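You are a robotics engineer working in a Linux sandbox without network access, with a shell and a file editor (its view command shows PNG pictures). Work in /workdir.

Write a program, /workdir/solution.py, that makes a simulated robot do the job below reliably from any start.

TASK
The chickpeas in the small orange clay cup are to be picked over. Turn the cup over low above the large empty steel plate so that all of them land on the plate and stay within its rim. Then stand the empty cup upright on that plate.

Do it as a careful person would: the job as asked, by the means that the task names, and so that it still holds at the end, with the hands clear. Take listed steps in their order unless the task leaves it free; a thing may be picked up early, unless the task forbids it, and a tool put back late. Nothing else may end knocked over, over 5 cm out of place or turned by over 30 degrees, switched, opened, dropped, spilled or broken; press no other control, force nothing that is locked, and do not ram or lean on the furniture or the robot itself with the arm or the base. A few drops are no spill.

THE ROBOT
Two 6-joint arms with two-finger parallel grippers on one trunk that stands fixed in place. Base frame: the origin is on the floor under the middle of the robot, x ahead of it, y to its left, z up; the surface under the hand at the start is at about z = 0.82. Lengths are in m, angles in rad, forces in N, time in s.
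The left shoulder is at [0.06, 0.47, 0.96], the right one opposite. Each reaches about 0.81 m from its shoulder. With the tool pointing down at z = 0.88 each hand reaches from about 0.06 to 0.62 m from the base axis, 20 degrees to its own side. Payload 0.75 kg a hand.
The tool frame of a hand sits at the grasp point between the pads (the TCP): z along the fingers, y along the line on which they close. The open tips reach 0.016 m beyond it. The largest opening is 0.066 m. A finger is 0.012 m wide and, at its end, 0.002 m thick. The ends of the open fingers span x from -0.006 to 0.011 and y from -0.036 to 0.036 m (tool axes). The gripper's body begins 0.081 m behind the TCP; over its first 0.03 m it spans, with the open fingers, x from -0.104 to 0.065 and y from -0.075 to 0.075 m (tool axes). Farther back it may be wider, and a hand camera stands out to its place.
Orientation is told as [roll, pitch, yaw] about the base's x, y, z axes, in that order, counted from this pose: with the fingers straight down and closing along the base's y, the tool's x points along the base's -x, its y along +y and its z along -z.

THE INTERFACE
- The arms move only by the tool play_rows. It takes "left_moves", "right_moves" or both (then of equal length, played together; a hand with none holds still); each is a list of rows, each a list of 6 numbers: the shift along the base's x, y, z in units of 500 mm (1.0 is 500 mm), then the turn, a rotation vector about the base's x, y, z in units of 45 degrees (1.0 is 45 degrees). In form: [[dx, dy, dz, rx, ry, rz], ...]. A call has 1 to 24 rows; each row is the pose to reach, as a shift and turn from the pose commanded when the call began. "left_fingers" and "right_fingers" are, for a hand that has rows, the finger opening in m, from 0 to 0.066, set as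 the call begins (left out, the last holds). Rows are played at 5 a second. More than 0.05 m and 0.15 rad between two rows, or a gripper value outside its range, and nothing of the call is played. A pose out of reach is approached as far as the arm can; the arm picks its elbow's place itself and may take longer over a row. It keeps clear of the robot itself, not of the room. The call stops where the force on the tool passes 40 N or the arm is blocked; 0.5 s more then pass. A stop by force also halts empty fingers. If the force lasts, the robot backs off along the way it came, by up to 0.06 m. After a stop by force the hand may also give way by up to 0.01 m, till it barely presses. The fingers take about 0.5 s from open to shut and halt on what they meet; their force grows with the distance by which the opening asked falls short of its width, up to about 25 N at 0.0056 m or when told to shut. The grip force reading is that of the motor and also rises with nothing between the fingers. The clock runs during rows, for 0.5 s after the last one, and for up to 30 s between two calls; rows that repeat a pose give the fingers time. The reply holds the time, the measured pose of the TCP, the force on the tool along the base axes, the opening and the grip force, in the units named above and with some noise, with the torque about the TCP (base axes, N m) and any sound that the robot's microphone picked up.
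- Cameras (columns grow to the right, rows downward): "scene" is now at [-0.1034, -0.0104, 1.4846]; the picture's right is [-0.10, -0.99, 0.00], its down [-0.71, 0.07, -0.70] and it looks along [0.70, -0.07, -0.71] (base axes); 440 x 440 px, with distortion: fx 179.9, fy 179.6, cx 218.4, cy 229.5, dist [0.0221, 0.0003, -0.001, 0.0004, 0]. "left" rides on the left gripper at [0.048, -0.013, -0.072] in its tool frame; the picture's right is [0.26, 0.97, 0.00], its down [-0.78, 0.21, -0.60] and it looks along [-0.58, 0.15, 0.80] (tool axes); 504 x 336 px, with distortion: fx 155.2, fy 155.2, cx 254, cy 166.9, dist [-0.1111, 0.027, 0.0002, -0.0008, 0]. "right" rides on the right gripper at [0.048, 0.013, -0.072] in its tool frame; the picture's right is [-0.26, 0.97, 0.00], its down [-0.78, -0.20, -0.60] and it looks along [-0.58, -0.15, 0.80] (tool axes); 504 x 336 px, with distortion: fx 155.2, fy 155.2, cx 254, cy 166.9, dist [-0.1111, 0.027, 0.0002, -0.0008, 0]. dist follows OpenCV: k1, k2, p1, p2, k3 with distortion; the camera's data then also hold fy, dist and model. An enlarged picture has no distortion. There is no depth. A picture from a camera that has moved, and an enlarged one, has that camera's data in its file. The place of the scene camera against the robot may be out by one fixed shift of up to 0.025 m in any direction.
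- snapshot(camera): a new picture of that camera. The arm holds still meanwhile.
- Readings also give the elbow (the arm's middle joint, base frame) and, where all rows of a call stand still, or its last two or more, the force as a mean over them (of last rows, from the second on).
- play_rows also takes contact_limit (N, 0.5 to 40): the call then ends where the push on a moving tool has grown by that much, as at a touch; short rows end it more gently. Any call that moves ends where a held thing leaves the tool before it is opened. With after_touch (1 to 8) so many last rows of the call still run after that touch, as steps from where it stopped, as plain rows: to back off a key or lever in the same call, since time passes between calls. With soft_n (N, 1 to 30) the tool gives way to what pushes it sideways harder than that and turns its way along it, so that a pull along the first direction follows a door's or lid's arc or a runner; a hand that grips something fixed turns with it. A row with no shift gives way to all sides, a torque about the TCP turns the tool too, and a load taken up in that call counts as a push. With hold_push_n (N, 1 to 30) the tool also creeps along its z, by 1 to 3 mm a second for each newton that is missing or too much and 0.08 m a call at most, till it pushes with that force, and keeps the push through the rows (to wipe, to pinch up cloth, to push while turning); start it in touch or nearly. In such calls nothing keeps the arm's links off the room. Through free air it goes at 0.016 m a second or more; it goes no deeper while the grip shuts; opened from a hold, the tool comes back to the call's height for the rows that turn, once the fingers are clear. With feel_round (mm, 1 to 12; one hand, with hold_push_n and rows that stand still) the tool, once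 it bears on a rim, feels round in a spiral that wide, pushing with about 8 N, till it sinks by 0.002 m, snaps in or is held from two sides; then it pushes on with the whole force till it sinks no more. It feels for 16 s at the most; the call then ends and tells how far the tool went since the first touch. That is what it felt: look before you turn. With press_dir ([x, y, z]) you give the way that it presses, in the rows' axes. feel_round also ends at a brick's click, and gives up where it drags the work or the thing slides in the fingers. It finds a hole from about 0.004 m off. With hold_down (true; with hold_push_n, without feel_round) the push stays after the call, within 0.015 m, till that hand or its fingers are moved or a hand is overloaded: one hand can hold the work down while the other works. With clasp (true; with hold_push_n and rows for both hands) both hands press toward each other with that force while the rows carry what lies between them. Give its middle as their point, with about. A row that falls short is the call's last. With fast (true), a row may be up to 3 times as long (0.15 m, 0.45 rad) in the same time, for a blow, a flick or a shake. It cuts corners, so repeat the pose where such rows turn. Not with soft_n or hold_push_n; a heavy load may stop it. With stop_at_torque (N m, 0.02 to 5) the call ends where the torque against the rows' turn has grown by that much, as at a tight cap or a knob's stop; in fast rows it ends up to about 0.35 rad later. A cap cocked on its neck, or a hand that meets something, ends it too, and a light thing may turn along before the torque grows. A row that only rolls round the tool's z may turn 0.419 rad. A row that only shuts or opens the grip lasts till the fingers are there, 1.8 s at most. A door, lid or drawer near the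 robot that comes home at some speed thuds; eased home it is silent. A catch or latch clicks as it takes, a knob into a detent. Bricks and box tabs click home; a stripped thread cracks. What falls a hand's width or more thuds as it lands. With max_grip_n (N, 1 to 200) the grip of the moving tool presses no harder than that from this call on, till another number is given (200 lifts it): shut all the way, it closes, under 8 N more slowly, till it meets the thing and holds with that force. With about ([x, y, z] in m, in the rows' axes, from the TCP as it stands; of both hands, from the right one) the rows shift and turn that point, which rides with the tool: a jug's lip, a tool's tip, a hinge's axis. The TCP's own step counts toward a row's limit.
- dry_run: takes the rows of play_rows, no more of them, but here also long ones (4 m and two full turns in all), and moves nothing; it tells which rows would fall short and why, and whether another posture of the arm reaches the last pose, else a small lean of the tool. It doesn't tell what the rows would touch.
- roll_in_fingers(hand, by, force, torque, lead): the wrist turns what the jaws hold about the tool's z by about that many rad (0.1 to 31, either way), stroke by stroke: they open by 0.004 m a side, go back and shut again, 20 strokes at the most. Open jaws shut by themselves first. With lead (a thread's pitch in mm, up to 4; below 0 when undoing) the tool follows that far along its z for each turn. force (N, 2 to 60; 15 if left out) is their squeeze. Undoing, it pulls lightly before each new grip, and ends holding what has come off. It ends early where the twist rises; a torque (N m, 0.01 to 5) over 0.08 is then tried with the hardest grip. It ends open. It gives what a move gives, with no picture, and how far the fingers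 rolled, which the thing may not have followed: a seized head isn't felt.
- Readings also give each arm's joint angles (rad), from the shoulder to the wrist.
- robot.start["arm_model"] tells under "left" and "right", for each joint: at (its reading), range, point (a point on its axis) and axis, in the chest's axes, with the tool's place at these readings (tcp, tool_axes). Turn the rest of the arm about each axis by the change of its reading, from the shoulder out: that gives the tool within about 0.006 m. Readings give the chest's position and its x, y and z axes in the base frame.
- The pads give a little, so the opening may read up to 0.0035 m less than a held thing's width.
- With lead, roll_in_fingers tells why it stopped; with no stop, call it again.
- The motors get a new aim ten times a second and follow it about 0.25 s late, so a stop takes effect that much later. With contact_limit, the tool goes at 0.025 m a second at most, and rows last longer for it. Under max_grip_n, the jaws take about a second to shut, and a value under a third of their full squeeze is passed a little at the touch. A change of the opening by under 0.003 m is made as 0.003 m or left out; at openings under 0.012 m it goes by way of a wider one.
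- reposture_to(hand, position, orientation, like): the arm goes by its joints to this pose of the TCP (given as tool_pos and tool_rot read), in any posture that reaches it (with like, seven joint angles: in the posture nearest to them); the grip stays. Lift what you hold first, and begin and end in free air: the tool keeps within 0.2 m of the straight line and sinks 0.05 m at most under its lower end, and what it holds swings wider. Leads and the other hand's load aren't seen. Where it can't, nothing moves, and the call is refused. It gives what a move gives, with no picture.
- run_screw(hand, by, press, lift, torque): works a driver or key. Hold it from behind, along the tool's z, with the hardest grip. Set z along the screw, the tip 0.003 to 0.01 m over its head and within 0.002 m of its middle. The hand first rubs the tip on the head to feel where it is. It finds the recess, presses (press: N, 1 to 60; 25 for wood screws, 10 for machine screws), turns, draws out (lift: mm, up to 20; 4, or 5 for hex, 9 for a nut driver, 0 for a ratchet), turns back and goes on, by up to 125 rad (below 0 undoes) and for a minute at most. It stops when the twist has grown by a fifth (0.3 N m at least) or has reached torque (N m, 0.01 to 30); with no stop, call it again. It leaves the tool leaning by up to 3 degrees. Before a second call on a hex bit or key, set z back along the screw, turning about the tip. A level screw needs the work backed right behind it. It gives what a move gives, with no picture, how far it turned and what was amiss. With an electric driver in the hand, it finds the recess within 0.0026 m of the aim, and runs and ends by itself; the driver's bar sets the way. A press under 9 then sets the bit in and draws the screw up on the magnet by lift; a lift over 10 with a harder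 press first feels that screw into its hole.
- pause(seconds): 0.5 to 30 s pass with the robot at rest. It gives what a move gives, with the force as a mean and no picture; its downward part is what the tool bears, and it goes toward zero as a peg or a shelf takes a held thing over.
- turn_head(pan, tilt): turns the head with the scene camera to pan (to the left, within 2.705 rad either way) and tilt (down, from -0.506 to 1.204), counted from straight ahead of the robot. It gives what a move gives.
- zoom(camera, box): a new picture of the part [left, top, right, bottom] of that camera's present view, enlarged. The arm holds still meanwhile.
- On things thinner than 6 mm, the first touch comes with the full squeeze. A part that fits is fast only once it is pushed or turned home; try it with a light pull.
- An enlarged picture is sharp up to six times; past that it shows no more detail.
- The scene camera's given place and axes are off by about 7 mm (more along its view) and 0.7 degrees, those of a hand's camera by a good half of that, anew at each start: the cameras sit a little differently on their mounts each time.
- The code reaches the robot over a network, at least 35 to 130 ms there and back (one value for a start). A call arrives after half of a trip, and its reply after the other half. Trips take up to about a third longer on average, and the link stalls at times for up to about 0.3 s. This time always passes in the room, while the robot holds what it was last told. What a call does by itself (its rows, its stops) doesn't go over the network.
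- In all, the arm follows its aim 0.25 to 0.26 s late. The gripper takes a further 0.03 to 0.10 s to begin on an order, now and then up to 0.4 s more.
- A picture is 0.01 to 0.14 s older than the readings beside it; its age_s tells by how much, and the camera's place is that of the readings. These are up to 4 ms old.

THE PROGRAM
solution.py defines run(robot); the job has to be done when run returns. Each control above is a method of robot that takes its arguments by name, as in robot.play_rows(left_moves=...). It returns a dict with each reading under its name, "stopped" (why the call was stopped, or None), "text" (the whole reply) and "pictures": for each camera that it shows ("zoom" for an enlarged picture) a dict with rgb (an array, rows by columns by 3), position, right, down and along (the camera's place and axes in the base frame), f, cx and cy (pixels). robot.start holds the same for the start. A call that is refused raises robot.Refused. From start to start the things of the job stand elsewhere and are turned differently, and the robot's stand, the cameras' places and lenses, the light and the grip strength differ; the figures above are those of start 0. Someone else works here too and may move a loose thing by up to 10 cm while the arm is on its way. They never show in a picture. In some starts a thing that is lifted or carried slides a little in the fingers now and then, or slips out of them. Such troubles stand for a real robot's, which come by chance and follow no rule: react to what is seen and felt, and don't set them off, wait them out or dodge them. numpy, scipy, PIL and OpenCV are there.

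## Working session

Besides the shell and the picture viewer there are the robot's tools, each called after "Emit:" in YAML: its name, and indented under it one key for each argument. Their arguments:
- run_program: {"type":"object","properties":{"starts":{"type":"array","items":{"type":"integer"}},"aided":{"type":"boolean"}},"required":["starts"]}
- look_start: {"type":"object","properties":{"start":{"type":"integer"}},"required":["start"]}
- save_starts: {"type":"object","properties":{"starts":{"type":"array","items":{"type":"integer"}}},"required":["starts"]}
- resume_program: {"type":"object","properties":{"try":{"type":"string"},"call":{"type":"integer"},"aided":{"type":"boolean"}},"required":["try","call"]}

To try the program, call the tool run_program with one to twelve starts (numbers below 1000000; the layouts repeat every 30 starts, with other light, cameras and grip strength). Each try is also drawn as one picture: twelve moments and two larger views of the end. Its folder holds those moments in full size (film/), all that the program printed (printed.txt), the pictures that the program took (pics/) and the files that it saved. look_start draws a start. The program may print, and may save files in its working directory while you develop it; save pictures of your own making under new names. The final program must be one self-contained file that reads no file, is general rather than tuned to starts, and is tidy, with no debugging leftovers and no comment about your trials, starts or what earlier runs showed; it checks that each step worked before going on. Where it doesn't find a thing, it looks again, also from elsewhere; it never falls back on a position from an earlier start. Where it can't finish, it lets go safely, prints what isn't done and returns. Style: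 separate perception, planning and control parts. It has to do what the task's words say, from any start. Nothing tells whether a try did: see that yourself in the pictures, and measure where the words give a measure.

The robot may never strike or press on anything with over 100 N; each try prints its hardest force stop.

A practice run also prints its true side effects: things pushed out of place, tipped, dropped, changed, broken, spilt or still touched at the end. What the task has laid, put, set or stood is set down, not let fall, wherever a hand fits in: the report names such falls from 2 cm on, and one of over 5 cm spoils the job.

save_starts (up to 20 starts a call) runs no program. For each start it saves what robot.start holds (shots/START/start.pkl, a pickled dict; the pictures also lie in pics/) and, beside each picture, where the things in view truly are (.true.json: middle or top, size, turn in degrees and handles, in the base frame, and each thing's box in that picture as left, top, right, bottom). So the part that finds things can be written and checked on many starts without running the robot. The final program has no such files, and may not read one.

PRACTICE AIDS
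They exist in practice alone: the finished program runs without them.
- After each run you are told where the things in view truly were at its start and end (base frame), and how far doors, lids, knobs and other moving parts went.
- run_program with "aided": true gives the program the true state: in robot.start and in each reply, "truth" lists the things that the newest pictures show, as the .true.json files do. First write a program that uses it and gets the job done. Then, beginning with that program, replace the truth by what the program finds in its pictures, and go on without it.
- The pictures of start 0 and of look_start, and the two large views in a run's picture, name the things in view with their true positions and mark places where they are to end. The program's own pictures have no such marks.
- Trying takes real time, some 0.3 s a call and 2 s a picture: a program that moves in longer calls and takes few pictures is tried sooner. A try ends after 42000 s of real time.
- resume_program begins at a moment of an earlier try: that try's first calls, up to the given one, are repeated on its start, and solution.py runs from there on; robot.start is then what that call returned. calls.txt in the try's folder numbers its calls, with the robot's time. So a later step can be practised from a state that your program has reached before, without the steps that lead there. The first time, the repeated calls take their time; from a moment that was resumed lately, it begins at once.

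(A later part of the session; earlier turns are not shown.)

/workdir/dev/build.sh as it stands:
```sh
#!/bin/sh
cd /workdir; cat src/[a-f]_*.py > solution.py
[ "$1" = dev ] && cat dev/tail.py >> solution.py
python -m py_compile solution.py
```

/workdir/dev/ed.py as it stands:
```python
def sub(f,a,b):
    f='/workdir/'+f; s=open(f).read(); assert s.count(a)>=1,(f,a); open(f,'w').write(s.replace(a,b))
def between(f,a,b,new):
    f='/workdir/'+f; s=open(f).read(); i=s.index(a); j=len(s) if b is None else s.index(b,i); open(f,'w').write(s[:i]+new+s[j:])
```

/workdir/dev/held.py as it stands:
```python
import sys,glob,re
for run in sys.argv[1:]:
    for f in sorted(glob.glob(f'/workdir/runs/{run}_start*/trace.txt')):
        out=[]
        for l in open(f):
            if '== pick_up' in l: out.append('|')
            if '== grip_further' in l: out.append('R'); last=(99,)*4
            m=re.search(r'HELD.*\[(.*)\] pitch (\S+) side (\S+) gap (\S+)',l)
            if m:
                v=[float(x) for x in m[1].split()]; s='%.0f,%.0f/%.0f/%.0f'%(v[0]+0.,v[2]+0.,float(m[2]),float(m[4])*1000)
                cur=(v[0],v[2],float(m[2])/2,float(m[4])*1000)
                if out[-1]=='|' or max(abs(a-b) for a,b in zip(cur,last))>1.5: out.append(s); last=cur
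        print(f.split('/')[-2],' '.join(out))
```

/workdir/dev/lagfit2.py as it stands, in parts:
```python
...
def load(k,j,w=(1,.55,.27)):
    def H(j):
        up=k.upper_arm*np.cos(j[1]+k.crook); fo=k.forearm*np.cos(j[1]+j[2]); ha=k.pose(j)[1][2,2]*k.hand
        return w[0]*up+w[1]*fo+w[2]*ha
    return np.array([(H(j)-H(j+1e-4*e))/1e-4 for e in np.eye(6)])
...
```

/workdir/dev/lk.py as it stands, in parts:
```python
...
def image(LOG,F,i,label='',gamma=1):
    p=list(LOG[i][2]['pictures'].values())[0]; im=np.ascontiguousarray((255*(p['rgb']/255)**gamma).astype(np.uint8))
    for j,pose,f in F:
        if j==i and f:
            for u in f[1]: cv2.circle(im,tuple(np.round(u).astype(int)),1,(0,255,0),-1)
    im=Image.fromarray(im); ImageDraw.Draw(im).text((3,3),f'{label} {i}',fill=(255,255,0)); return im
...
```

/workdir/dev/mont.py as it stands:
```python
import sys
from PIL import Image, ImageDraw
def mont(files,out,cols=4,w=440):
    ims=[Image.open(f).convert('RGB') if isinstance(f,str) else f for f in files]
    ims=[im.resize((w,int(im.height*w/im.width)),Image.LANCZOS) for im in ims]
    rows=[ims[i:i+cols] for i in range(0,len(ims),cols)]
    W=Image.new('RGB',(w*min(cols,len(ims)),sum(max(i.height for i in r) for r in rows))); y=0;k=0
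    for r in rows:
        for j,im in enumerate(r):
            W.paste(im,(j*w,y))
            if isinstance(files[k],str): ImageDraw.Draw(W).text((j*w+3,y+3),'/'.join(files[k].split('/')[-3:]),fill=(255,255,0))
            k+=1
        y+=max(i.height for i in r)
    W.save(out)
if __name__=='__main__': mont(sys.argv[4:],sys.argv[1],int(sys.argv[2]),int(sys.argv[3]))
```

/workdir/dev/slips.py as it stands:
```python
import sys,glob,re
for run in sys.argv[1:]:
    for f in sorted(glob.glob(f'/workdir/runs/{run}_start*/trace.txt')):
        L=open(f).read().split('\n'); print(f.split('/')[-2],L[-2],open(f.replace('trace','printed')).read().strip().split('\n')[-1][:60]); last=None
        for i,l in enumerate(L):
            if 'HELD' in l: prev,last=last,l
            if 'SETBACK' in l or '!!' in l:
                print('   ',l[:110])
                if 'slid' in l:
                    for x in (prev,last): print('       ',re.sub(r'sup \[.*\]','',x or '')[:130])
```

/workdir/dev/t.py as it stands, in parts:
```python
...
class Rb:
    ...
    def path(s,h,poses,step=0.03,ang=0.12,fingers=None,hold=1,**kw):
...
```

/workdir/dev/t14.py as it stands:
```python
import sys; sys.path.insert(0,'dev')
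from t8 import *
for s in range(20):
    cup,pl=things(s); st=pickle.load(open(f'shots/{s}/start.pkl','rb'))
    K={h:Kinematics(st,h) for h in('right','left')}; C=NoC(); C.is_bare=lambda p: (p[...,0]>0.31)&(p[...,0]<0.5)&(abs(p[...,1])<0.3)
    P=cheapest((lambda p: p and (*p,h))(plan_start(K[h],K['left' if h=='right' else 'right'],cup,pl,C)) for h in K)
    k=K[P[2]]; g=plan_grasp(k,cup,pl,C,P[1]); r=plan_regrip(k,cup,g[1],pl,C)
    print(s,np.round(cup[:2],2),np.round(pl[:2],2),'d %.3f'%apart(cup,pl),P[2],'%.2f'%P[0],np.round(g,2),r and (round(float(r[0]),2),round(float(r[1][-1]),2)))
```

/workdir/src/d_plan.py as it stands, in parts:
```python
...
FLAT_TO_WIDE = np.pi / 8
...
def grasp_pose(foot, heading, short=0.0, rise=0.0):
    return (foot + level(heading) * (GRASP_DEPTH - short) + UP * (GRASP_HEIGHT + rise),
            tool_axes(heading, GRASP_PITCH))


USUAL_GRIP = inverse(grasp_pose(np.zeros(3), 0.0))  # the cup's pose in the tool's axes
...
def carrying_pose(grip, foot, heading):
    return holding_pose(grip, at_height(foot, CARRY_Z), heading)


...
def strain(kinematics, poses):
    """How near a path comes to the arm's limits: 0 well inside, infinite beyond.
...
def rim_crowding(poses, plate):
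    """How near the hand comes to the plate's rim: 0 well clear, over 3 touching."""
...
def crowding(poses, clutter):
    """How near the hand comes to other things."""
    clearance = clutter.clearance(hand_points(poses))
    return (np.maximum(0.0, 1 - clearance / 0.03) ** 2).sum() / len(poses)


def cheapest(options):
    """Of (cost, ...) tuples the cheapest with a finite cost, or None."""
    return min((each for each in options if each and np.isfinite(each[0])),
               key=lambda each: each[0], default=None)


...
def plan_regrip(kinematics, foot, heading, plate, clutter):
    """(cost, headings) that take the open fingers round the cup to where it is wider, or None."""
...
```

View /workdir/pics/a.png

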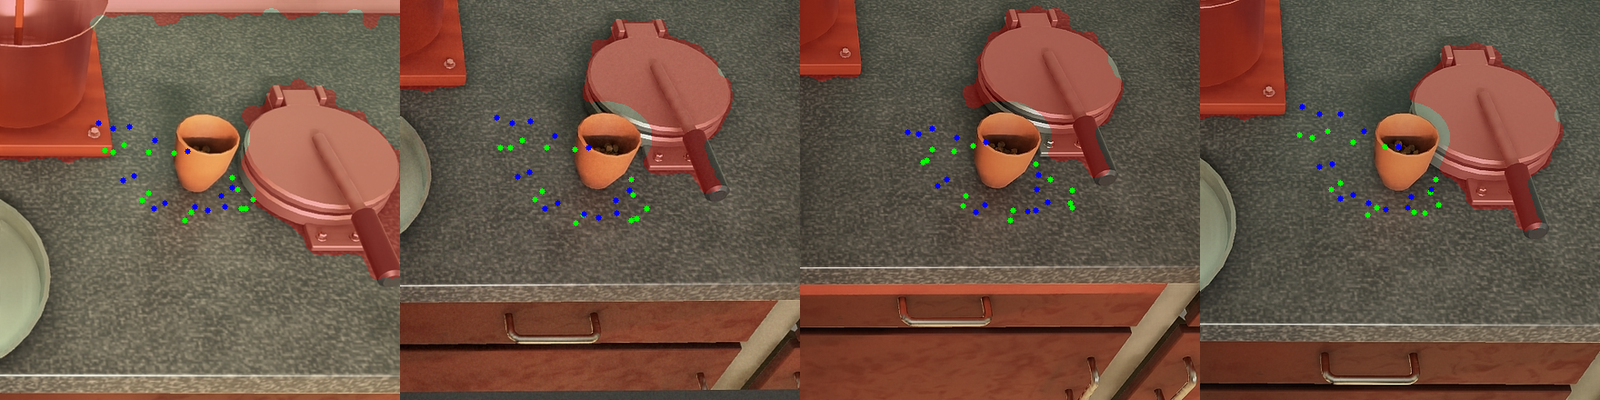

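```bash
cd /workdir && cat > /tmp/e.py <<'E'
import sys; sys.path.insert(0,'/workdir/dev')
from ed import *
between('src/d_plan.py','def plan_regrip','def plan_grasp','''def plan_regrip(kinematics, foot, heading, plate, clutter):
    """(cost, headings) that take the open fingers round the cup to where it is wider, or None."""
    def crowded(pose):
        return crowding([pose], clutter) + rim_crowding([pose], plate)

    options, at_first = [], crowded(grasp_pose(foot, heading))
    for share in (1.0, -1.0, 0.7, -0.7):
        headings = heading + share * np.linspace(0, FLAT_TO_WIDE, 4)[1:]
        poses = [grasp_pose(foot, each) for each in headings]
        worse = max(0.0, crowded(poses[-1]) - at_first)
        if worse < 1.2:
            poses.append(carrying_pose(USUAL_GRIP, foot, headings[-1]))
            options.append((worse + strain(kinematics, poses) + 4 * (1 - abs(share)), headings))
    return cheapest(options)


''')
E
python /tmp/e.py; dev/build.sh dev; python dev/t14.py | cut -c27-
```

```text
] d 0.341 right 0.24 [ 0.12 -0.2 ] (0.0, -0.59)
] d 0.319 right 1.59 [ 0.45 -0.1 ] (0.0, -0.49)
] d 0.251 right 3.74 [0.95 0.  ] (0.0, -0.39)
] d 0.355 right 4.67 [ 1.  -0.2] (0.0, -0.59)
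] d 0.238 right 0.72 [0.16 0.1 ] (0.0, -0.29)
] d 0.336 left 0.04 [ 0.04 -0.2 ] (0.0, -0.59)
] d 0.235 right 2.39 [ 0.83 -0.1 ] (0.93, 0.29)
] d 0.474 right 1.89 [0. 0.] (0.0, -0.39)
] d 0.293 left 2.38 [ 2.38 -0.8 ] (1.82, -1.19)
] d 0.323 right 2.62 [0. 0.] (0.0, -0.39)
7] d 0.265 right 2.10 [0.23 0.  ] (0.75, 0.39)
3] d 0.373 right 2.19 [0.59 0.  ] (0.0, -0.39)
6] d 0.237 left 1.68 [ 1.68 -0.4 ] (1.7, -0.79)
2] d 0.249 right 0.09 [ 0.05 -0.1 ] (0.0, -0.49)
6] d 0.248 right 0.49 [0.17 0.  ] (0.0, -0.39)
8] d 0.294 left 0.11 [ 0.11 -0.3 ] (0.21, -0.69)
3] d 0.209 right 2.31 [0.04 0.2 ] (0.0, -0.19)
4] d 0.373 right 2.28 [ 0.02 -0.1 ] (0.0, -0.49)
2] d 0.286 right 2.12 [0. 0.] (0.0, -0.39)
6] d 0.289 right 1.67 [0. 0.] (0.0, -0.39)
```

Emit:
run_program:
  starts: [90,97,99,102,103,104,105,106,107,108,109]

```text
start 90: the program ran to its end; ended at 135 s after 112 calls; force stops 0; side effects: none; picture: runs/036_start90/film.png
truly, at the start (base frame, m): clay cup middle [0.561, -0.253, 0.855], turned -98.0 degrees; thali plate middle [0.408, 0.052, 0.833], turned 87.0 degrees; hand mill crank middle [0.64, 0.216, 0.898], turned to -0.0 degrees (shut 0.0, open 360.0); puri press lid middle [0.551, -0.39, 0.857], turned to -0.0 degrees (shut 0.0, open 105.0)
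truly, at the end (base frame, m): clay cup middle [0.458, 0.02, 0.859], turned -30.0 degrees; thali plate middle [0.408, 0.052, 0.833], turned 87.0 degrees; puri press lid middle [0.551, -0.39, 0.857], turned to -0.0 degrees (shut 0.0, open 105.0); dough ball middle [0.45, -0.64, 0.839]; thali plate middle [0.45, -0.67, 0.833], turned -180.0 degrees; dough ball middle [0.45, -0.7, 0.839]
truly, parts that move: hand mill crank turns from 0 (shut) to 360 (open) degrees: -0 at the start, -0 to -0 on the way, -0 at the end; puri press lid turns from 0 (shut) to 105 (open) degrees: -0 at the start, -0 to -0 on the way, -0 at the end; churn paddle turns from 0 (shut) to 360 (open) degrees: -0 at the start, -0 to -0 on the way, -0 at the end; churn crank turns from 0 (shut) to 360 (open) degrees: -0 at the start, -0 to -0 on the way, -0 at the end; churn head slides from 0 (shut) to 140 (open) mm: -0 at the start, -0 to -0 on the way, -0 at the end; utensil drawer slides from 0 (shut) to 336 (open) mm: 0 at the start, 0 to 0 on the way, 0 at the end; masala drawer slides from 0 (shut) to 336 (open) mm: 0 at the start, 0 to 0 on the way, 0 at the end
Done.

start 97: the program ran to its end; ended at 191 s after 150 calls; force stops 0; side effects: none; picture: runs/036_start97/film.png
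truly, at the start (base frame, m): clay cup middle [0.413, -0.181, 0.855], turned -95.0 degrees; thali plate middle [0.408, 0.293, 0.833], turned 2.0 degrees; hand mill crank middle [0.64, 0.316, 0.898], turned to -0.0 degrees (shut 0.0, open 360.0); puri press lid middle [0.551, -0.29, 0.857], turned to -0.0 degrees (shut 0.0, open 105.0); churn pot middle [0.7, 0.05, 0.906], turned 180.0 degrees; churn paddle middle [0.7, 0.05, 0.889], turned to -0.0 degrees (shut 0.0, open 360.0); churn head middle [0.752, 0.05, 1.066], slid to -0.0 (shut 0.0, open 0.14); churn crank middle [0.73, -0.004, 1.022], turned to -0.0 degrees (shut 0.0, open 360.0)
truly, at the end (base frame, m): clay cup middle [0.469, 0.31, 0.859], turned -57.0 degrees; thali plate middle [0.408, 0.293, 0.833], turned 2.0 degrees; dough ball middle [0.45, -0.54, 0.839]; thali plate middle [0.45, -0.57, 0.833], turned -180.0 degrees; dough ball middle [0.45, -0.6, 0.839]; puri press lid middle [0.551, -0.29, 0.857], turned to -0.0 degrees (shut 0.0, open 105.0); hand mill crank middle [0.64, 0.316, 0.898], turned to -0.0 degrees (shut 0.0, open 360.0)
truly, parts that move: hand mill crank turns from 0 (shut) to 360 (open) degrees: -0 at the start, -0 to -0 on the way, -0 at the end; puri press lid turns from 0 (shut) to 105 (open) degrees: -0 at the start, -0 to -0 on the way, -0 at the end; churn paddle turns from 0 (shut) to 360 (open) degrees: -0 at the start, -0 to -0 on the way, -0 at the end; churn head slides from 0 (shut) to 140 (open) mm: -0 at the start, -0 to -0 on the way, -0 at the end; churn crank turns from 0 (shut) to 360 (open) degrees: -0 at the start, -0 to -0 on the way, -0 at the end; utensil drawer slides from 0 (shut) to 336 (open) mm: 0 at the start, 0 to 0 on the way, 0 at the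 end; masala drawer slides from 0 (shut) to 336 (open) mm: 0 at the start, 0 to 0 on the way, 0 at the end
Done.

start 99: the program ran to its end; ended at 193 s after 158 calls; force stops 0; side effects: none; picture: runs/036_start99/film.png
truly, at the start (base frame, m): clay cup middle [0.495, -0.183, 0.855], turned 126.0 degrees; thali plate middle [0.412, 0.129, 0.833], turned -83.0 degrees; puri press lid middle [0.551, -0.29, 0.857], turned to -0.0 degrees (shut 0.0, open 105.0)
truly, at the end (base frame, m): clay cup middle [0.462, 0.11, 0.859], turned 176.0 degrees; thali plate middle [0.412, 0.129, 0.833], turned -83.0 degrees; dough ball middle [0.45, -0.54, 0.839]; thali plate middle [0.45, -0.57, 0.833], turned 180.0 degrees; dough ball middle [0.45, -0.6, 0.839]; puri press lid middle [0.551, -0.29, 0.857], turned to -0.0 degrees (shut 0.0, open 105.0); hand mill crank middle [0.64, 0.316, 0.898], turned to -0.0 degrees (shut 0.0, open 360.0)
truly, parts that move: puri press lid turns from 0 (shut) to 105 (open) degrees: -0 at the start, -0 to -0 on the way, -0 at the end; hand mill crank turns from 0 (shut) to 360 (open) degrees: -0 at the start, -0 to -0 on the way, -0 at the end; churn crank turns from 0 (shut) to 360 (open) degrees: -0 at the start, -0 to -0 on the way, -0 at the end; churn paddle turns from 0 (shut) to 360 (open) degrees: -0 at the start, -0 to -0 on the way, -0 at the end; churn head slides from 0 (shut) to 140 (open) mm: -0 at the start, -0 to -0 on the way, -0 at the end; utensil drawer slides from 0 (shut) to 336 (open) mm: 0 at the start, 0 to 0 on the way, 0 at the end; masala drawer slides from 0 (shut) to 336 (open) mm: 0 at the start, 0 to 0 on the way, 0 at the end
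Done.

start 102: the program ran to its end; ended at 139 s after 112 calls; force stops 0; side effects: none; picture: runs/036_start102/film.png
truly, at the start (base frame, m): clay cup middle [0.466, -0.072, 0.855], turned -42.0 degrees; thali plate middle [0.484, 0.164, 0.833], turned 178.0 degrees; hand mill crank middle [0.69, 0.316, 0.898], turned to -0.0 degrees (shut 0.0, open 360.0)
truly, at the end (base frame, m): clay cup middle [0.543, 0.163, 0.859], turned 1.0 degrees; thali plate middle [0.484, 0.164, 0.833], turned 178.0 degrees; dough ball middle [0.5, -0.54, 0.839]; thali plate middle [0.5, -0.57, 0.833], turned 180.0 degrees; dough ball middle [0.5, -0.6, 0.839]; puri press lid middle [0.601, -0.29, 0.857], turned to -0.0 degrees (shut 0.0, open 105.0)
truly, parts that move: hand mill crank turns from 0 (shut) to 360 (open) degrees: -0 at the start, -0 to -0 on the way, -0 at the end; puri press lid turns from 0 (shut) to 105 (open) degrees: -0 at the start, -0 to -0 on the way, -0 at the end; churn paddle turns from 0 (shut) to 360 (open) degrees: -0 at the start, -0 to -0 on the way, -0 at the end; churn head slides from 0 (shut) to 140 (open) mm: -0 at the start, -0 to -0 on the way, -0 at the end; churn crank turns from 0 (shut) to 360 (open) degrees: -0 at the start, -0 to -0 on the way, -0 at the end; masala drawer slides from 0 (shut) to 336 (open) mm: 0 at the start, 0 to 0 on the way, 0 at the end; utensil drawer slides from 0 (shut) to 336 (open) mm: 0 at the start, 0 to 0 on the way, 0 at the end
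Done.

start 103: the program ran to its end; ended at 200 s after 163 calls; force stops 0; side effects: none; picture: runs/036_start103/film.png
truly, at the start (base frame, m): clay cup middle [0.474, -0.218, 0.855], turned 143.0 degrees; thali plate middle [0.413, 0.023, 0.833], turned -3.0 degrees; puri press lid middle [0.551, -0.39, 0.857], turned to -0.0 degrees (shut 0.0, open 105.0); hand mill crank middle [0.64, 0.216, 0.898], turned to -0.0 degrees (shut 0.0, open 360.0); churn crank middle [0.73, -0.104, 1.022], turned to -0.0 degrees (shut 0.0, open 360.0)
truly, at the end (base frame, m): clay cup middle [0.463, 0.001, 0.859], turned -177.0 degrees; thali plate middle [0.413, 0.023, 0.833], turned -3.0 degrees; dough ball middle [0.45, -0.64, 0.839]; puri press lid middle [0.551, -0.39, 0.857], turned to -0.0 degrees (shut 0.0, open 105.0); thali plate middle [0.45, -0.67, 0.833], turned 180.0 degrees; dough ball middle [0.45, -0.7, 0.839]
truly, parts that move: puri press lid turns from 0 (shut) to 105 (open) degrees: -0 at the start, -0 to -0 on the way, -0 at the end; hand mill crank turns from 0 (shut) to 360 (open) degrees: -0 at the start, -0 to -0 on the way, -0 at the end; churn crank turns from 0 (shut) to 360 (open) degrees: -0 at the start, -0 to -0 on the way, -0 at the end; churn paddle turns from 0 (shut) to 360 (open) degrees: -0 at the start, -0 to -0 on the way, -0 at the end; churn head slides from 0 (shut) to 140 (open) mm: -0 at the start, -0 to -0 on the way, -0 at the end; utensil drawer slides from 0 (shut) to 336 (open) mm: 0 at the start, 0 to 0 on the way, 0 at the end; masala drawer slides from 0 (shut) to 336 (open) mm: 0 at the start, 0 to 0 on the way, 0 at the end
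Setback: the cup has slid in the fingers
Done.

start 104: the program ran to its end; ended at 144 s after 108 calls; force stops 0; side effects: none; picture: runs/036_start104/film.png
truly, at the start (base frame, m): clay cup middle [0.534, -0.15, 0.855], turned -13.0 degrees; thali plate middle [0.411, 0.065, 0.833], turned 5.0 degrees; puri press lid middle [0.551, -0.34, 0.857], turned to -0.0 degrees (shut 0.0, open 105.0); churn crank middle [0.73, -0.054, 1.022], turned to -0.0 degrees (shut 0.0, open 360.0)
truly, at the end (base frame, m): clay cup middle [0.462, 0.036, 0.859], turned 1.0 degrees; thali plate middle [0.411, 0.065, 0.833], turned 5.0 degrees; dough ball middle [0.45, -0.59, 0.839]; thali plate middle [0.45, -0.62, 0.833], turned 180.0 degrees; dough ball middle [0.45, -0.65, 0.839]; puri press lid middle [0.551, -0.34, 0.857], turned to -0.0 degrees (shut 0.0, open 105.0)
truly, parts that move: puri press lid turns from 0 (shut) to 105 (open) degrees: -0 at the start, -0 to -0 on the way, -0 at the end; churn crank turns from 0 (shut) to 360 (open) degrees: -0 at the start, -0 to -0 on the way, -0 at the end; churn paddle turns from 0 (shut) to 360 (open) degrees: -0 at the start, -0 to -0 on the way, -0 at the end; churn head slides from 0 (shut) to 140 (open) mm: -0 at the start, -0 to -0 on the way, -0 at the end; utensil drawer slides from 0 (shut) to 336 (open) mm: 0 at the start, 0 to 0 on the way, 0 at the end; hand mill crank turns from 0 (shut) to 360 (open) degrees: -0 at the start, -0 to -0 on the way, -0 at the end; masala drawer slides from 0 (shut) to 336 (open) mm: 0 at the start, 0 to 0 on the way, 0 at the end
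Done.

start 105: the program ran to its end; ended at 146 s after 120 calls; force stops 0; side effects: none; picture: runs/036_start105/film.png
truly, at the start (base frame, m): clay cup middle [0.295, -0.093, 0.855], turned 15.0 degrees; thali plate middle [0.405, 0.18, 0.833], turned -180.0 degrees; puri press lid middle [0.501, -0.29, 0.857], turned to -0.0 degrees (shut 0.0, open 105.0); churn crank middle [0.68, -0.004, 1.022], turned to -0.0 degrees (shut 0.0, open 360.0); hand mill crank middle [0.59, 0.316, 0.898], turned to -0.0 degrees (shut 0.0, open 360.0); churn pot middle [0.65, 0.05, 0.906], turned 180.0 degrees; churn paddle middle [0.65, 0.05, 0.889], turned to -0.0 degrees (shut 0.0, open 360.0); churn head middle [0.702, 0.05, 1.066], slid to -0.0 (shut 0.0, open 0.14); utensil drawer middle [0.443, -0.15, 0.679], slid to 0.0 (shut 0.0, open 0.336)
truly, at the end (base frame, m): clay cup middle [0.453, 0.159, 0.859], turned 78.0 degrees; thali plate middle [0.405, 0.18, 0.833], turned 180.0 degrees; dough ball middle [0.4, -0.54, 0.839]; thali plate middle [0.4, -0.57, 0.833], turned -180.0 degrees; dough ball middle [0.4, -0.6, 0.839]; puri press lid middle [0.501, -0.29, 0.857], turned to -0.0 degrees (shut 0.0, open 105.0); hand mill crank middle [0.59, 0.316, 0.898], turned to -0.0 degrees (shut 0.0, open 360.0); lime half middle [0.38, -0.77, 0.83], turned 180.0 degrees
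truly, parts that move: puri press lid turns from 0 (shut) to 105 (open) degrees: -0 at the start, -0 to -0 on the way, -0 at the end; churn crank turns from 0 (shut) to 360 (open) degrees: -0 at the start, -0 to -0 on the way, -0 at the end; hand mill crank turns from 0 (shut) to 360 (open) degrees: -0 at the start, -0 to -0 on the way, -0 at the end; churn paddle turns from 0 (shut) to 360 (open) degrees: -0 at the start, -0 to -0 on the way, -0 at the end; churn head slides from 0 (shut) to 140 (open) mm: -0 at the start, -0 to -0 on the way, -0 at the end; utensil drawer slides from 0 (shut) to 336 (open) mm: 0 at the start, 0 to 0 on the way, 0 at the end; masala drawer slides from 0 (shut) to 336 (open) mm: 0 at the start, 0 to 0 on the way, 0 at the end
Done.

start 106: the program ran to its end; ended at 296 s after 263 calls; force stops 0; side effects: none; picture: runs/036_start106/film.png
truly, at the start (base frame, m): clay cup middle [0.503, -0.064, 0.855], turned 8.0 degrees; thali plate middle [0.436, 0.134, 0.833], turned 177.0 degrees; lime half middle [0.43, -0.77, 0.83], turned 180.0 degrees; dough ball middle [0.45, -0.6, 0.839]; lime half middle [0.43, -0.825, 0.83], turned 180.0 degrees; thali plate middle [0.45, -0.57, 0.833], turned -180.0 degrees; dough ball middle [0.45, -0.54, 0.839]; lime half middle [0.43, -0.88, 0.83], turned 180.0 degrees; lime press ram middle [0.68, -0.81, 1.072], slid to -0.0 (shut 0.0, open 0.064); steel tumbler middle [0.68, -0.59, 0.872], turned -180.0 degrees; bowl drawer middle [0.493, -0.73, 0.679], slid to 0.0 (shut 0.0, open 0.336); lime press lever middle [0.738, -0.845, 1.207], turned to -0.0 degrees (shut 0.0, open 85.0)
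truly, at the end (base frame, m): clay cup middle [0.495, 0.139, 0.859], turned 36.0 degrees; thali plate middle [0.436, 0.135, 0.833], turned 178.0 degrees; dough ball middle [0.45, -0.54, 0.839]; thali plate middle [0.45, -0.57, 0.833], turned -180.0 degrees; dough ball middle [0.45, -0.6, 0.839]; puri press lid middle [0.551, -0.29, 0.857], turned to -0.0 degrees (shut 0.0, open 105.0); hand mill crank middle [0.64, 0.316, 0.898], turned to -0.0 degrees (shut 0.0, open 360.0)
truly, parts that move: lime press ram slides from 0 (shut) to 64 (open) mm: -0 at the start, -0 to -0 on the way, -0 at the end; bowl drawer slides from 0 (shut) to 336 (open) mm: 0 at the start, 0 to 0 on the way, 0 at the end; lime press lever turns from 0 (shut) to 85 (open) degrees: -0 at the start, -0 to -0 on the way, -0 at the end; puri press lid turns from 0 (shut) to 105 (open) degrees: -0 at the start, -0 to -0 on the way, -0 at the end; hand mill crank turns from 0 (shut) to 360 (open) degrees: -0 at the start, -0 to -0 on the way, -0 at the end; churn crank turns from 0 (shut) to 360 (open) degrees: -0 at the start, -0 to -0 on the way, -0 at the end; churn paddle turns from 0 (shut) to 360 (open) degrees: -0 at the start, -0 to -0 on the way, -0 at the end; utensil drawer slides from 0 (shut) to 336 (open) mm: 0 at the start, 0 to 0 on the way, 0 at the end
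Setback: the cup has slid in the fingers
Setback: the cup has slid in the fingers
Done.

start 107: the program ran to its end; ended at 200 s after 173 calls; force stops 0; side effects: none; picture: runs/036_start107/film.png
truly, at the start (base frame, m): clay cup middle [0.488, -0.226, 0.855], turned -162.0 degrees; thali plate middle [0.414, 0.14, 0.833], turned -4.0 degrees; lime half middle [0.43, -0.82, 0.83], turned 180.0 degrees; dough ball middle [0.45, -0.65, 0.839]; lime half middle [0.43, -0.875, 0.83], turned 180.0 degrees; thali plate middle [0.45, -0.62, 0.833], turned -180.0 degrees; dough ball middle [0.45, -0.59, 0.839]; lime half middle [0.43, -0.93, 0.83], turned 180.0 degrees; lime press ram middle [0.68, -0.86, 1.072], slid to -0.0 (shut 0.0, open 0.064); steel tumbler middle [0.68, -0.64, 0.872], turned -180.0 degrees; bowl drawer middle [0.493, -0.78, 0.679], slid to 0.0 (shut 0.0, open 0.336); hand mill crank middle [0.64, 0.266, 0.898], turned to -0.0 degrees (shut 0.0, open 360.0)
truly, at the end (base frame, m): clay cup middle [0.454, 0.19, 0.859], turned -31.0 degrees; thali plate middle [0.414, 0.14, 0.833], turned -5.0 degrees; dough ball middle [0.45, -0.59, 0.839]; thali plate middle [0.45, -0.62, 0.833], turned -180.0 degrees; dough ball middle [0.45, -0.65, 0.839]; puri press lid middle [0.551, -0.34, 0.857], turned to -0.0 degrees (shut 0.0, open 105.0); hand mill crank middle [0.64, 0.266, 0.898], turned to -0.0 degrees (shut 0.0, open 360.0)
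truly, parts that move: lime press ram slides from 0 (shut) to 64 (open) mm: -0 at the start, -0 to -0 on the way, -0 at the end; bowl drawer slides from 0 (shut) to 336 (open) mm: 0 at the start, 0 to 0 on the way, 0 at the end; hand mill crank turns from 0 (shut) to 360 (open) degrees: -0 at the start, -0 to -0 on the way, -0 at the end; puri press lid turns from 0 (shut) to 105 (open) degrees: -0 at the start, -0 to -0 on the way, -0 at the end; churn paddle turns from 0 (shut) to 360 (open) degrees: -0 at the start, -0 to -0 on the way, -0 at the end; churn crank turns from 0 (shut) to 360 (open) degrees: -0 at the start, -0 to -0 on the way, -0 at the end; churn head slides from 0 (shut) to 140 (open) mm: -0 at the start, -0 to -0 on the way, -0 at the end; utensil drawer slides from 0 (shut) to 336 (open) mm: 0 at the start, 0 to 0 on the way, 0 at the end
Done.

start 108: the program ran to its end; ended at 183 s after 154 calls; force stops 0; side effects: none; picture: runs/036_start108/film.png
truly, at the start (base frame, m): clay cup middle [0.487, -0.163, 0.855], turned 65.0 degrees; thali plate middle [0.491, 0.123, 0.833], turned 172.0 degrees; puri press lid middle [0.601, -0.29, 0.857], turned to -0.0 degrees (shut 0.0, open 105.0)
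truly, at the end (base frame, m): clay cup middle [0.549, 0.139, 0.859], turned 149.0 degrees; thali plate middle [0.491, 0.123, 0.833], turned 172.0 degrees; dough ball middle [0.5, -0.54, 0.839]; thali plate middle [0.5, -0.57, 0.833], turned -180.0 degrees; dough ball middle [0.5, -0.6, 0.839]; puri press lid middle [0.601, -0.29, 0.857], turned to -0.0 degrees (shut 0.0, open 105.0)
truly, parts that move: puri press lid turns from 0 (shut) to 105 (open) degrees: -0 at the start, -0 to -0 on the way, -0 at the end; churn crank turns from 0 (shut) to 360 (open) degrees: -0 at the start, -0 to -0 on the way, -0 at the end; churn paddle turns from 0 (shut) to 360 (open) degrees: -0 at the start, -0 to -0 on the way, -0 at the end; utensil drawer slides from 0 (shut) to 336 (open) mm: 0 at the start, 0 to 0 on the way, 0 at the end; churn head slides from 0 (shut) to 140 (open) mm: -0 at the start, -0 to -0 on the way, -0 at the end; hand mill crank turns from 0 (shut) to 360 (open) degrees: -0 at the start, -0 to -0 on the way, -0 at the end; masala drawer slides from 0 (shut) to 336 (open) mm: 0 at the start, 0 to 0 on the way, 0 at the end
Done.

start 109: the program ran to its end; ended at 180 s after 149 calls; force stops 0; side effects: none; picture: runs/036_start109/film.png
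truly, at the start (base frame, m): clay cup middle [0.431, -0.129, 0.855], turned -6.0 degrees; thali plate middle [0.427, 0.16, 0.833], turned -17.0 degrees; puri press lid middle [0.551, -0.29, 0.857], turned to -0.0 degrees (shut 0.0, open 105.0)
truly, at the end (base frame, m): clay cup middle [0.486, 0.16, 0.859], turned 12.0 degrees; thali plate middle [0.427, 0.16, 0.833], turned -17.0 degrees; dough ball middle [0.45, -0.54, 0.839]; thali plate middle [0.45, -0.57, 0.833], turned 180.0 degrees; dough ball middle [0.45, -0.6, 0.839]; puri press lid middle [0.551, -0.29, 0.857], turned to -0.0 degrees (shut 0.0, open 105.0); hand mill crank middle [0.64, 0.316, 0.898], turned to -0.0 degrees (shut 0.0, open 360.0)
truly, parts that move: puri press lid turns from 0 (shut) to 105 (open) degrees: -0 at the start, -0 to -0 on the way, -0 at the end; hand mill crank turns from 0 (shut) to 360 (open) degrees: -0 at the start, -0 to -0 on the way, -0 at the end; churn crank turns from 0 (shut) to 360 (open) degrees: -0 at the start, -0 to -0 on the way, -0 at the end; churn paddle turns from 0 (shut) to 360 (open) degrees: -0 at the start, -0 to -0 on the way, -0 at the end; utensil drawer slides from 0 (shut) to 336 (open) mm: 0 at the start, 0 to 0 on the way, 0 at the end; churn head slides from 0 (shut) to 140 (open) mm: -0 at the start, -0 to -0 on the way, -0 at the end; masala drawer slides from 0 (shut) to 336 (open) mm: 0 at the start, 0 to 0 on the way, 0 at the end
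Done.
```

```bash
cd /workdir; python dev/held.py 036 | cut -c1-220; python dev/slips.py 036 | grep -v "end t=.*Done\.$" ; python - <<'E'
import sys,glob; sys.path.insert(0,'dev')
from PIL import Image
print(Image.open('runs/036_start90/film.png').size, sorted(glob.glob('runs/036_start90/film/*')))
E
```

```text
036_start102 | -2,-0/41/52 R -1,-1/41/56
036_start103 | -1,-0/41/54 R -0,-0/42/56 2,-16/43/56 | -2,-0/40/56 0,-0/41/55
036_start104 | -1,-0/40/55 R -1,-0/40/55 -1,1/44/52 -2,4/46/51
036_start105 | -0,-2/40/54 R 1,0/40/55 -1,0/44/53 -2,3/47/51 -2,6/49/50
036_start106 | -2,0/40/56 | 0,-0/41/52 R 0,1/41/56 -3,-23/43/57 -5,-23/42/57 | 0,-1/40/57 -2,-24/41/59 | -2,-1/40/55 -1,-0/43/54 -2,5/51/51 -2,5/58/50 -4,7/56/50 -2,5/59/50
036_start107 | -1,-1/40/52 R -0,-0/41/56 | 0,2/40/54 R 0,-0/40/54
036_start108 | -2,0/41/56 | -2,0/41/54 R 0,0/41/56
036_start109 | -2,-0/41/55 | -2,0/41/56
036_start90 | -0,-0/40/52 R -1,0/40/56
036_start97 | -1,-0/41/56 2,-6/46/56 | -1,-1/40/55
036_start99 | -2,1/41/52 R -1,-0/40/56 | -2,0/40/56
    [53] SETBACK the cup has slid in the fingers
        [51]   HELD t=52.2 mid(f,l,up) [ 0.7 -0.7 -0.3] pitch 42.3 side 1.2 gap 0.055 sq 19.9  tilt 1 1.1s
        [53]   HELD t=55.8 mid(f,l,up) [  1.9  -1.3 -16.1] pitch 43.4 side 0.5 gap 0.0559 sq 20.9  tilt 1 1.1s
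    [94] SETBACK the cup has slid in the fingers
        [92]   HELD t=90.1 mid(f,l,up) [0.2 0.3 0.9] pitch 40.9 side -0.2 gap 0.0562 sq 21.5  tilt 1 1.0s
        [94]   HELD t=93.3 mid(f,l,up) [ -3.4   1.  -23.4] pitch 42.9 side -0.8 gap 0.0574 sq 21.0  tilt 2 0.9s
    [148] SETBACK the cup has slid in the fingers
        [146]   HELD t=145.6 mid(f,l,up) [ 0.5  0.4 -1.4] pitch 40.2 side -0.8 gap 0.0568 sq 21.8  tilt 1 1.2s
        [148]   HELD t=148.9 mid(f,l,up) [ -1.6  -0.2 -24.1] pitch 41.3 side 0.3 gap 0.0592 sq 21.8  tilt 1 1.1s
(1280, 1000) ['runs/036_start90/film/00_0s.png', 'runs/036_start90/film/01_10s.png', 'runs/036_start90/film/02_24s.png', 'runs/036_start90/film/03_35s.png', 'runs/036_start90/film/04_47s.png', 'runs/036_start90/film/05_59s.png', 'runs/036_start90/film/06_74s.png', 'runs/036_start90/film/07_89s.png', 'runs/036_start90/film/08_101s.png', 'runs/036_start90/film/09_114s.png', 'runs/036_start90/film/10_130s.png', 'runs/036_start90/film/11_135s.png']
```

View /workdir/runs/036_start106/film.png

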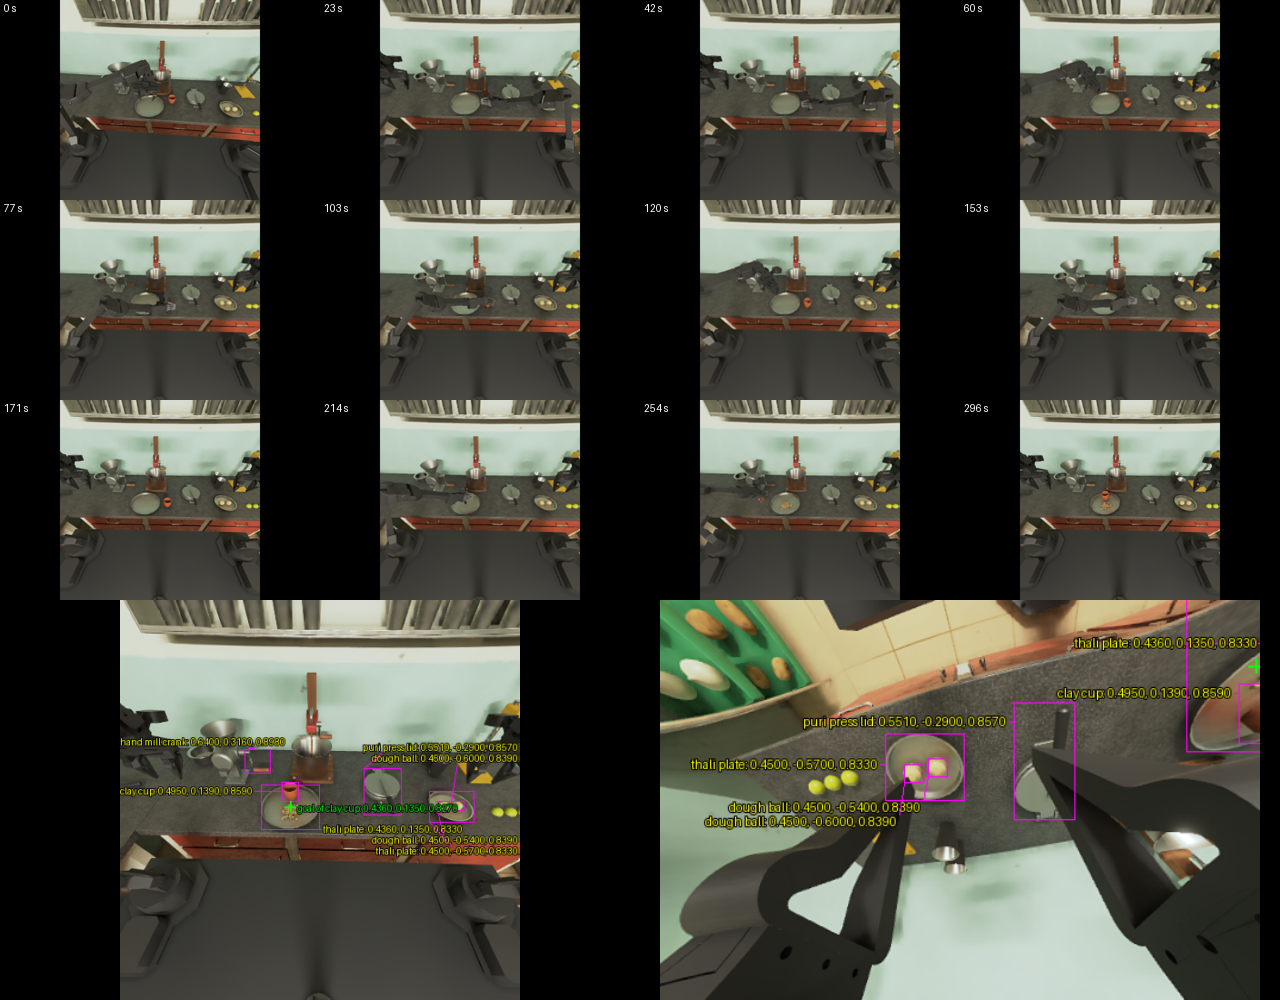

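```bash
cd /workdir && cat > dev/ends.py <<'E'
"""ends.py cols width RUN... : last head close-up of the plate in each try"""
import sys,glob,pickle; sys.path.insert(0,'dev')
from lk import *
ims=[]
for run in sys.argv[3:]:
    for f in sorted(glob.glob(f'runs/{run}_start*/log.pkl')):
        LOG,F=pickle.load(open(f,'rb')); s=f.split('start')[1].split('/')[0]
        z=[i for i,(n,k,r) in enumerate(LOG) if n=='zoom' and k['camera']=='scene']
        im=np.array(image(LOG,[],z[-1],'')); h,w=im.shape[:2]; im=Image.fromarray(im[int(h*.17):int(h*.83),int(w*.17):int(w*.83)]); ImageDraw.Draw(im).text((3,3),s,fill=(255,255,0)); ims.append(im)
mont(ims,'pics/a.png',int(sys.argv[1]),int(sys.argv[2]))
E
python dev/ends.py 6 270 035 036; grep -n "==\|SETBACK" runs/028_start72/trace.txt | sed -n 14,40p | cut -c1-100 | tr '\n' ';'; tail -3 runs/029_start72/calls.txt | cut -c1-200; head -3 runs/029_start72/calls.txt | cut -c1-200
```

```text
62:[47] == turn_back t=54.4;65:[51] == stand_on_plate t=65.7;67:[51] == carry t=65.7;68:[51] == leans_over t=65.7;71:[53] == leans_over t=68.5;74:[55] == leans_over t=71.3;80:[60] == carry t=74.2;81:[60] == leans_over t=74.2;84:[62] == leans_over t=78.2;87:[64] == plate_has_moved t=81.8;90:[66] == set_down t=81.8;94:[69] == leans_over t=86.4;97:[72] == leans_over t=91.1;98:[72] == release t=91.1;104:[78] == look_inside t=100.3;110:[84] == free_hand t=111.8;111:[84] == survey t=111.8;116:[92] == attempt t=114.9;119:[92] == look_at_plate t=114.9;126:[97] == pick_up t=120.5;139:[106] SETBACK the hand camera does not see the cup;140:[106] == free_hand t=129.7;143:[108] == survey t=134.6;148:[116] == attempt t=137.7;151:[116] == look_at_plate t=137.7;158:[121] == pick_up t=143.4;170:[129] SETBACK the hand camera does not see the cup;113 131.9 s snapshot
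114 132.7 s play_rows
115 132.8 s snapshot
1 1.9 s reposture_to
2 3.8 s reposture_to
3 4.9 s turn_head
```

View /workdir/pics/a.png

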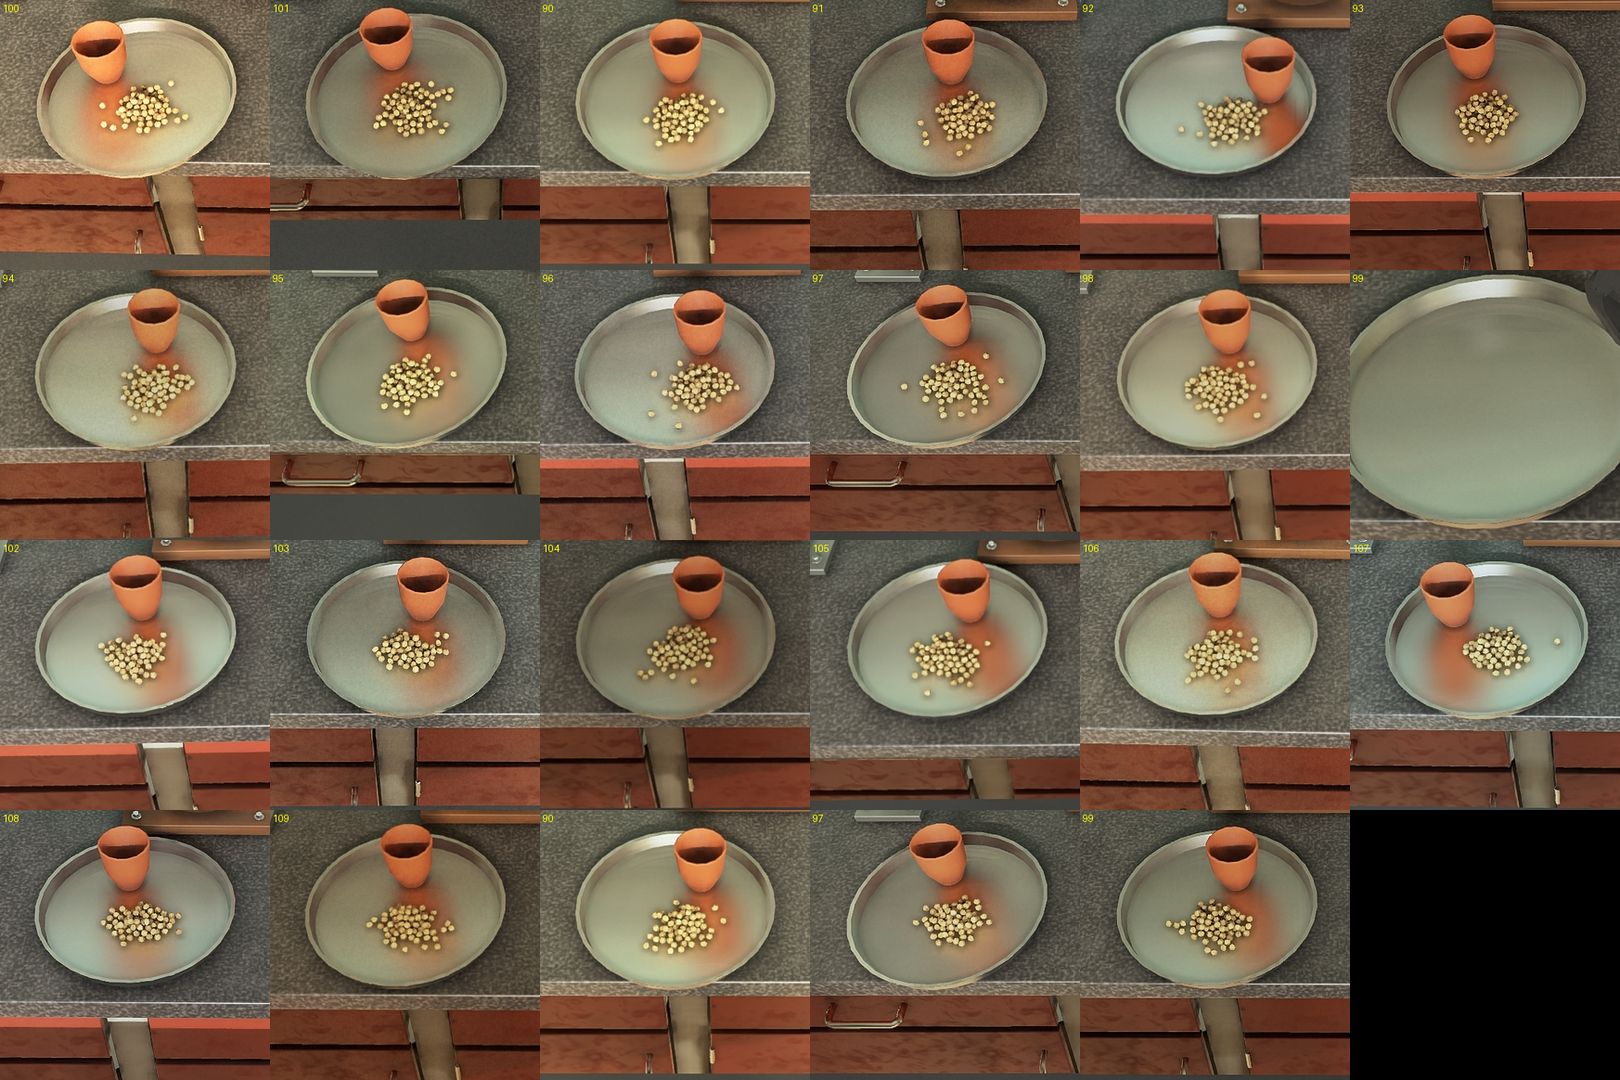

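```bash
cd /workdir && tail -22 runs/029_start72/solution.py | cut -c1-200; sed -n 126,140p runs/028_start72/trace.txt | cut -c1-150; sed -n 84,106p runs/028_start72/calls.txt | tr '\n' ';'; python - <<'E'
import pickle,glob
for f in ['runs/027_start12/log.pkl','runs/026_start43/log.pkl']:
    try:
        L,_=pickle.load(open(f,'rb')); print(f,list(L[0][2].keys()),list(L[0][2]['pictures']))
    except Exception as e: print(f,e)
E
```

```text
import numpy as np
from scipy.spatial.transform import Rotation as R
def cup(r):
    for t in r.get('truth') or []:
        if 'clay cup' in str(t.get('name')): return t['centre'],t['tilt']
rows=np.array([[0.0040, 0.0162, -0.04313, 0.01289, 0.01807, 0.00746], [0.01031, 0.01924, -0.07105, 0.01682, 0.01778, 0.01298], [0.01663, 0.02225, -0.09894, 0.02085, 0.01743, 0.0183], [0.02296, 0.02523
def run(robot):
    last=np.zeros(6)
    for row in rows:
        r=robot.play_rows(left_moves=[(row-last).tolist()]); last=row
        print(r['t'],r['left_tool_pos'],r['left_wrist_force'],cup(robot.snapshot(camera='left')))
[97] == pick_up t=120.5
[98]   move t=123.2 left [ 434.  268. 1005.] err(f,l,z) [-0.   0.2  0.9] ang [ 0.3 -0.  -0.2] bend 0.98 str 0.701 gap 0.066 F [14.7, -8.6, 2.8] lag2 [
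[99]   mount [-5.4  5.   0.3]
[100]     fit ('0.96', array([544.5, 202.6, 823.6]), 'tilt 2.7') 0.1s
[100]   offsets [ 0.   0.2  0.1  6.4  0.2 -0.9] misfit 0.54
[100]  plan_grasp 1.0 [0.02, 0.1] 0.1s
[101]   move t=126.6 left [473. 196. 948.] err(f,l,z) [ 1.1 -0.2  2.7] ang [-0.4 -0.3 -0.3] bend 0.74 str 0.668 gap 0.066 F [-8.3, 11.4, 1.1] lag2 [ 0
[102]   mount [-5.4  5.   0.4]
[103]     fit ('0.97', array([543.3, 205.9, 823.6]), 'tilt 1.4') 0.2s
[103]   offsets [-0.   0.3  0.1  6.5  0.2 -1.1] misfit 0.81
[104]   move t=129.7 left [492. 200. 860.] err(f,l,z) [ 0.1 -1.  -3.4] ang [-0.1  0.3  0.1] bend 0.65 str 0.663 gap 0.066 F [-10.7, 8.5, 5.3] lag2 [9.
[105]     fit None 0.3s
[106]     fit None 0.6s
[106] SETBACK the hand camera does not see the cup
[106] == free_hand t=129.7
84 111.8 s play_rows;85 113.8 s reposture_to;86 114.9 s turn_head;87 115.0 s snapshot;88 115.1 s zoom;89 115.8 s zoom;90 116.6 s zoom;91 116.9 s zoom;92 117.0 s zoom;93 120.5 s play_rows;94 120.6 s snapshot;95 121.1 s zoom;96 121.4 s zoom;97 121.6 s zoom;98 123.2 s play_rows;99 123.3 s snapshot;100 123.8 s zoom;101 126.6 s play_rows;102 126.7 s snapshot;103 127.2 s zoom;104 129.7 s play_rows;105 129.8 s zoom;106 130.2 s zoom;runs/027_start12/log.pkl [Errno 2] No such file or directory: 'runs/027_start12/log.pkl'
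runs/026_start43/log.pkl [Errno 2] No such file or directory: 'runs/026_start43/log.pkl'
```

```bash
cd /workdir && python - <<'E'
import pickle
L,_=pickle.load(open('runs/028_start72/log.pkl','rb')); am=L[0][2]['arm_model']
open('dev/exp_resume.py','w').write('''
# ---- dev shim: make a resumed moment look like a start
_run3=run
def run(robot):
    class P:
        Refused=robot.Refused
        def __getattr__(s,n): return getattr(robot,n)
    p=P(); st=dict(robot.pause(seconds=0.5)); st.setdefault('arm_model',robot.start.get('arm_model') or %r)
    st['pictures']={h:robot.snapshot(camera=h)['pictures'][h] for h in('left','right')}; p.start=st
    _run3(p)
'''%(am,))
E
dev/build.sh dev; cat dev/exp_resume.py >> solution.py
```

```text
(no output)
```

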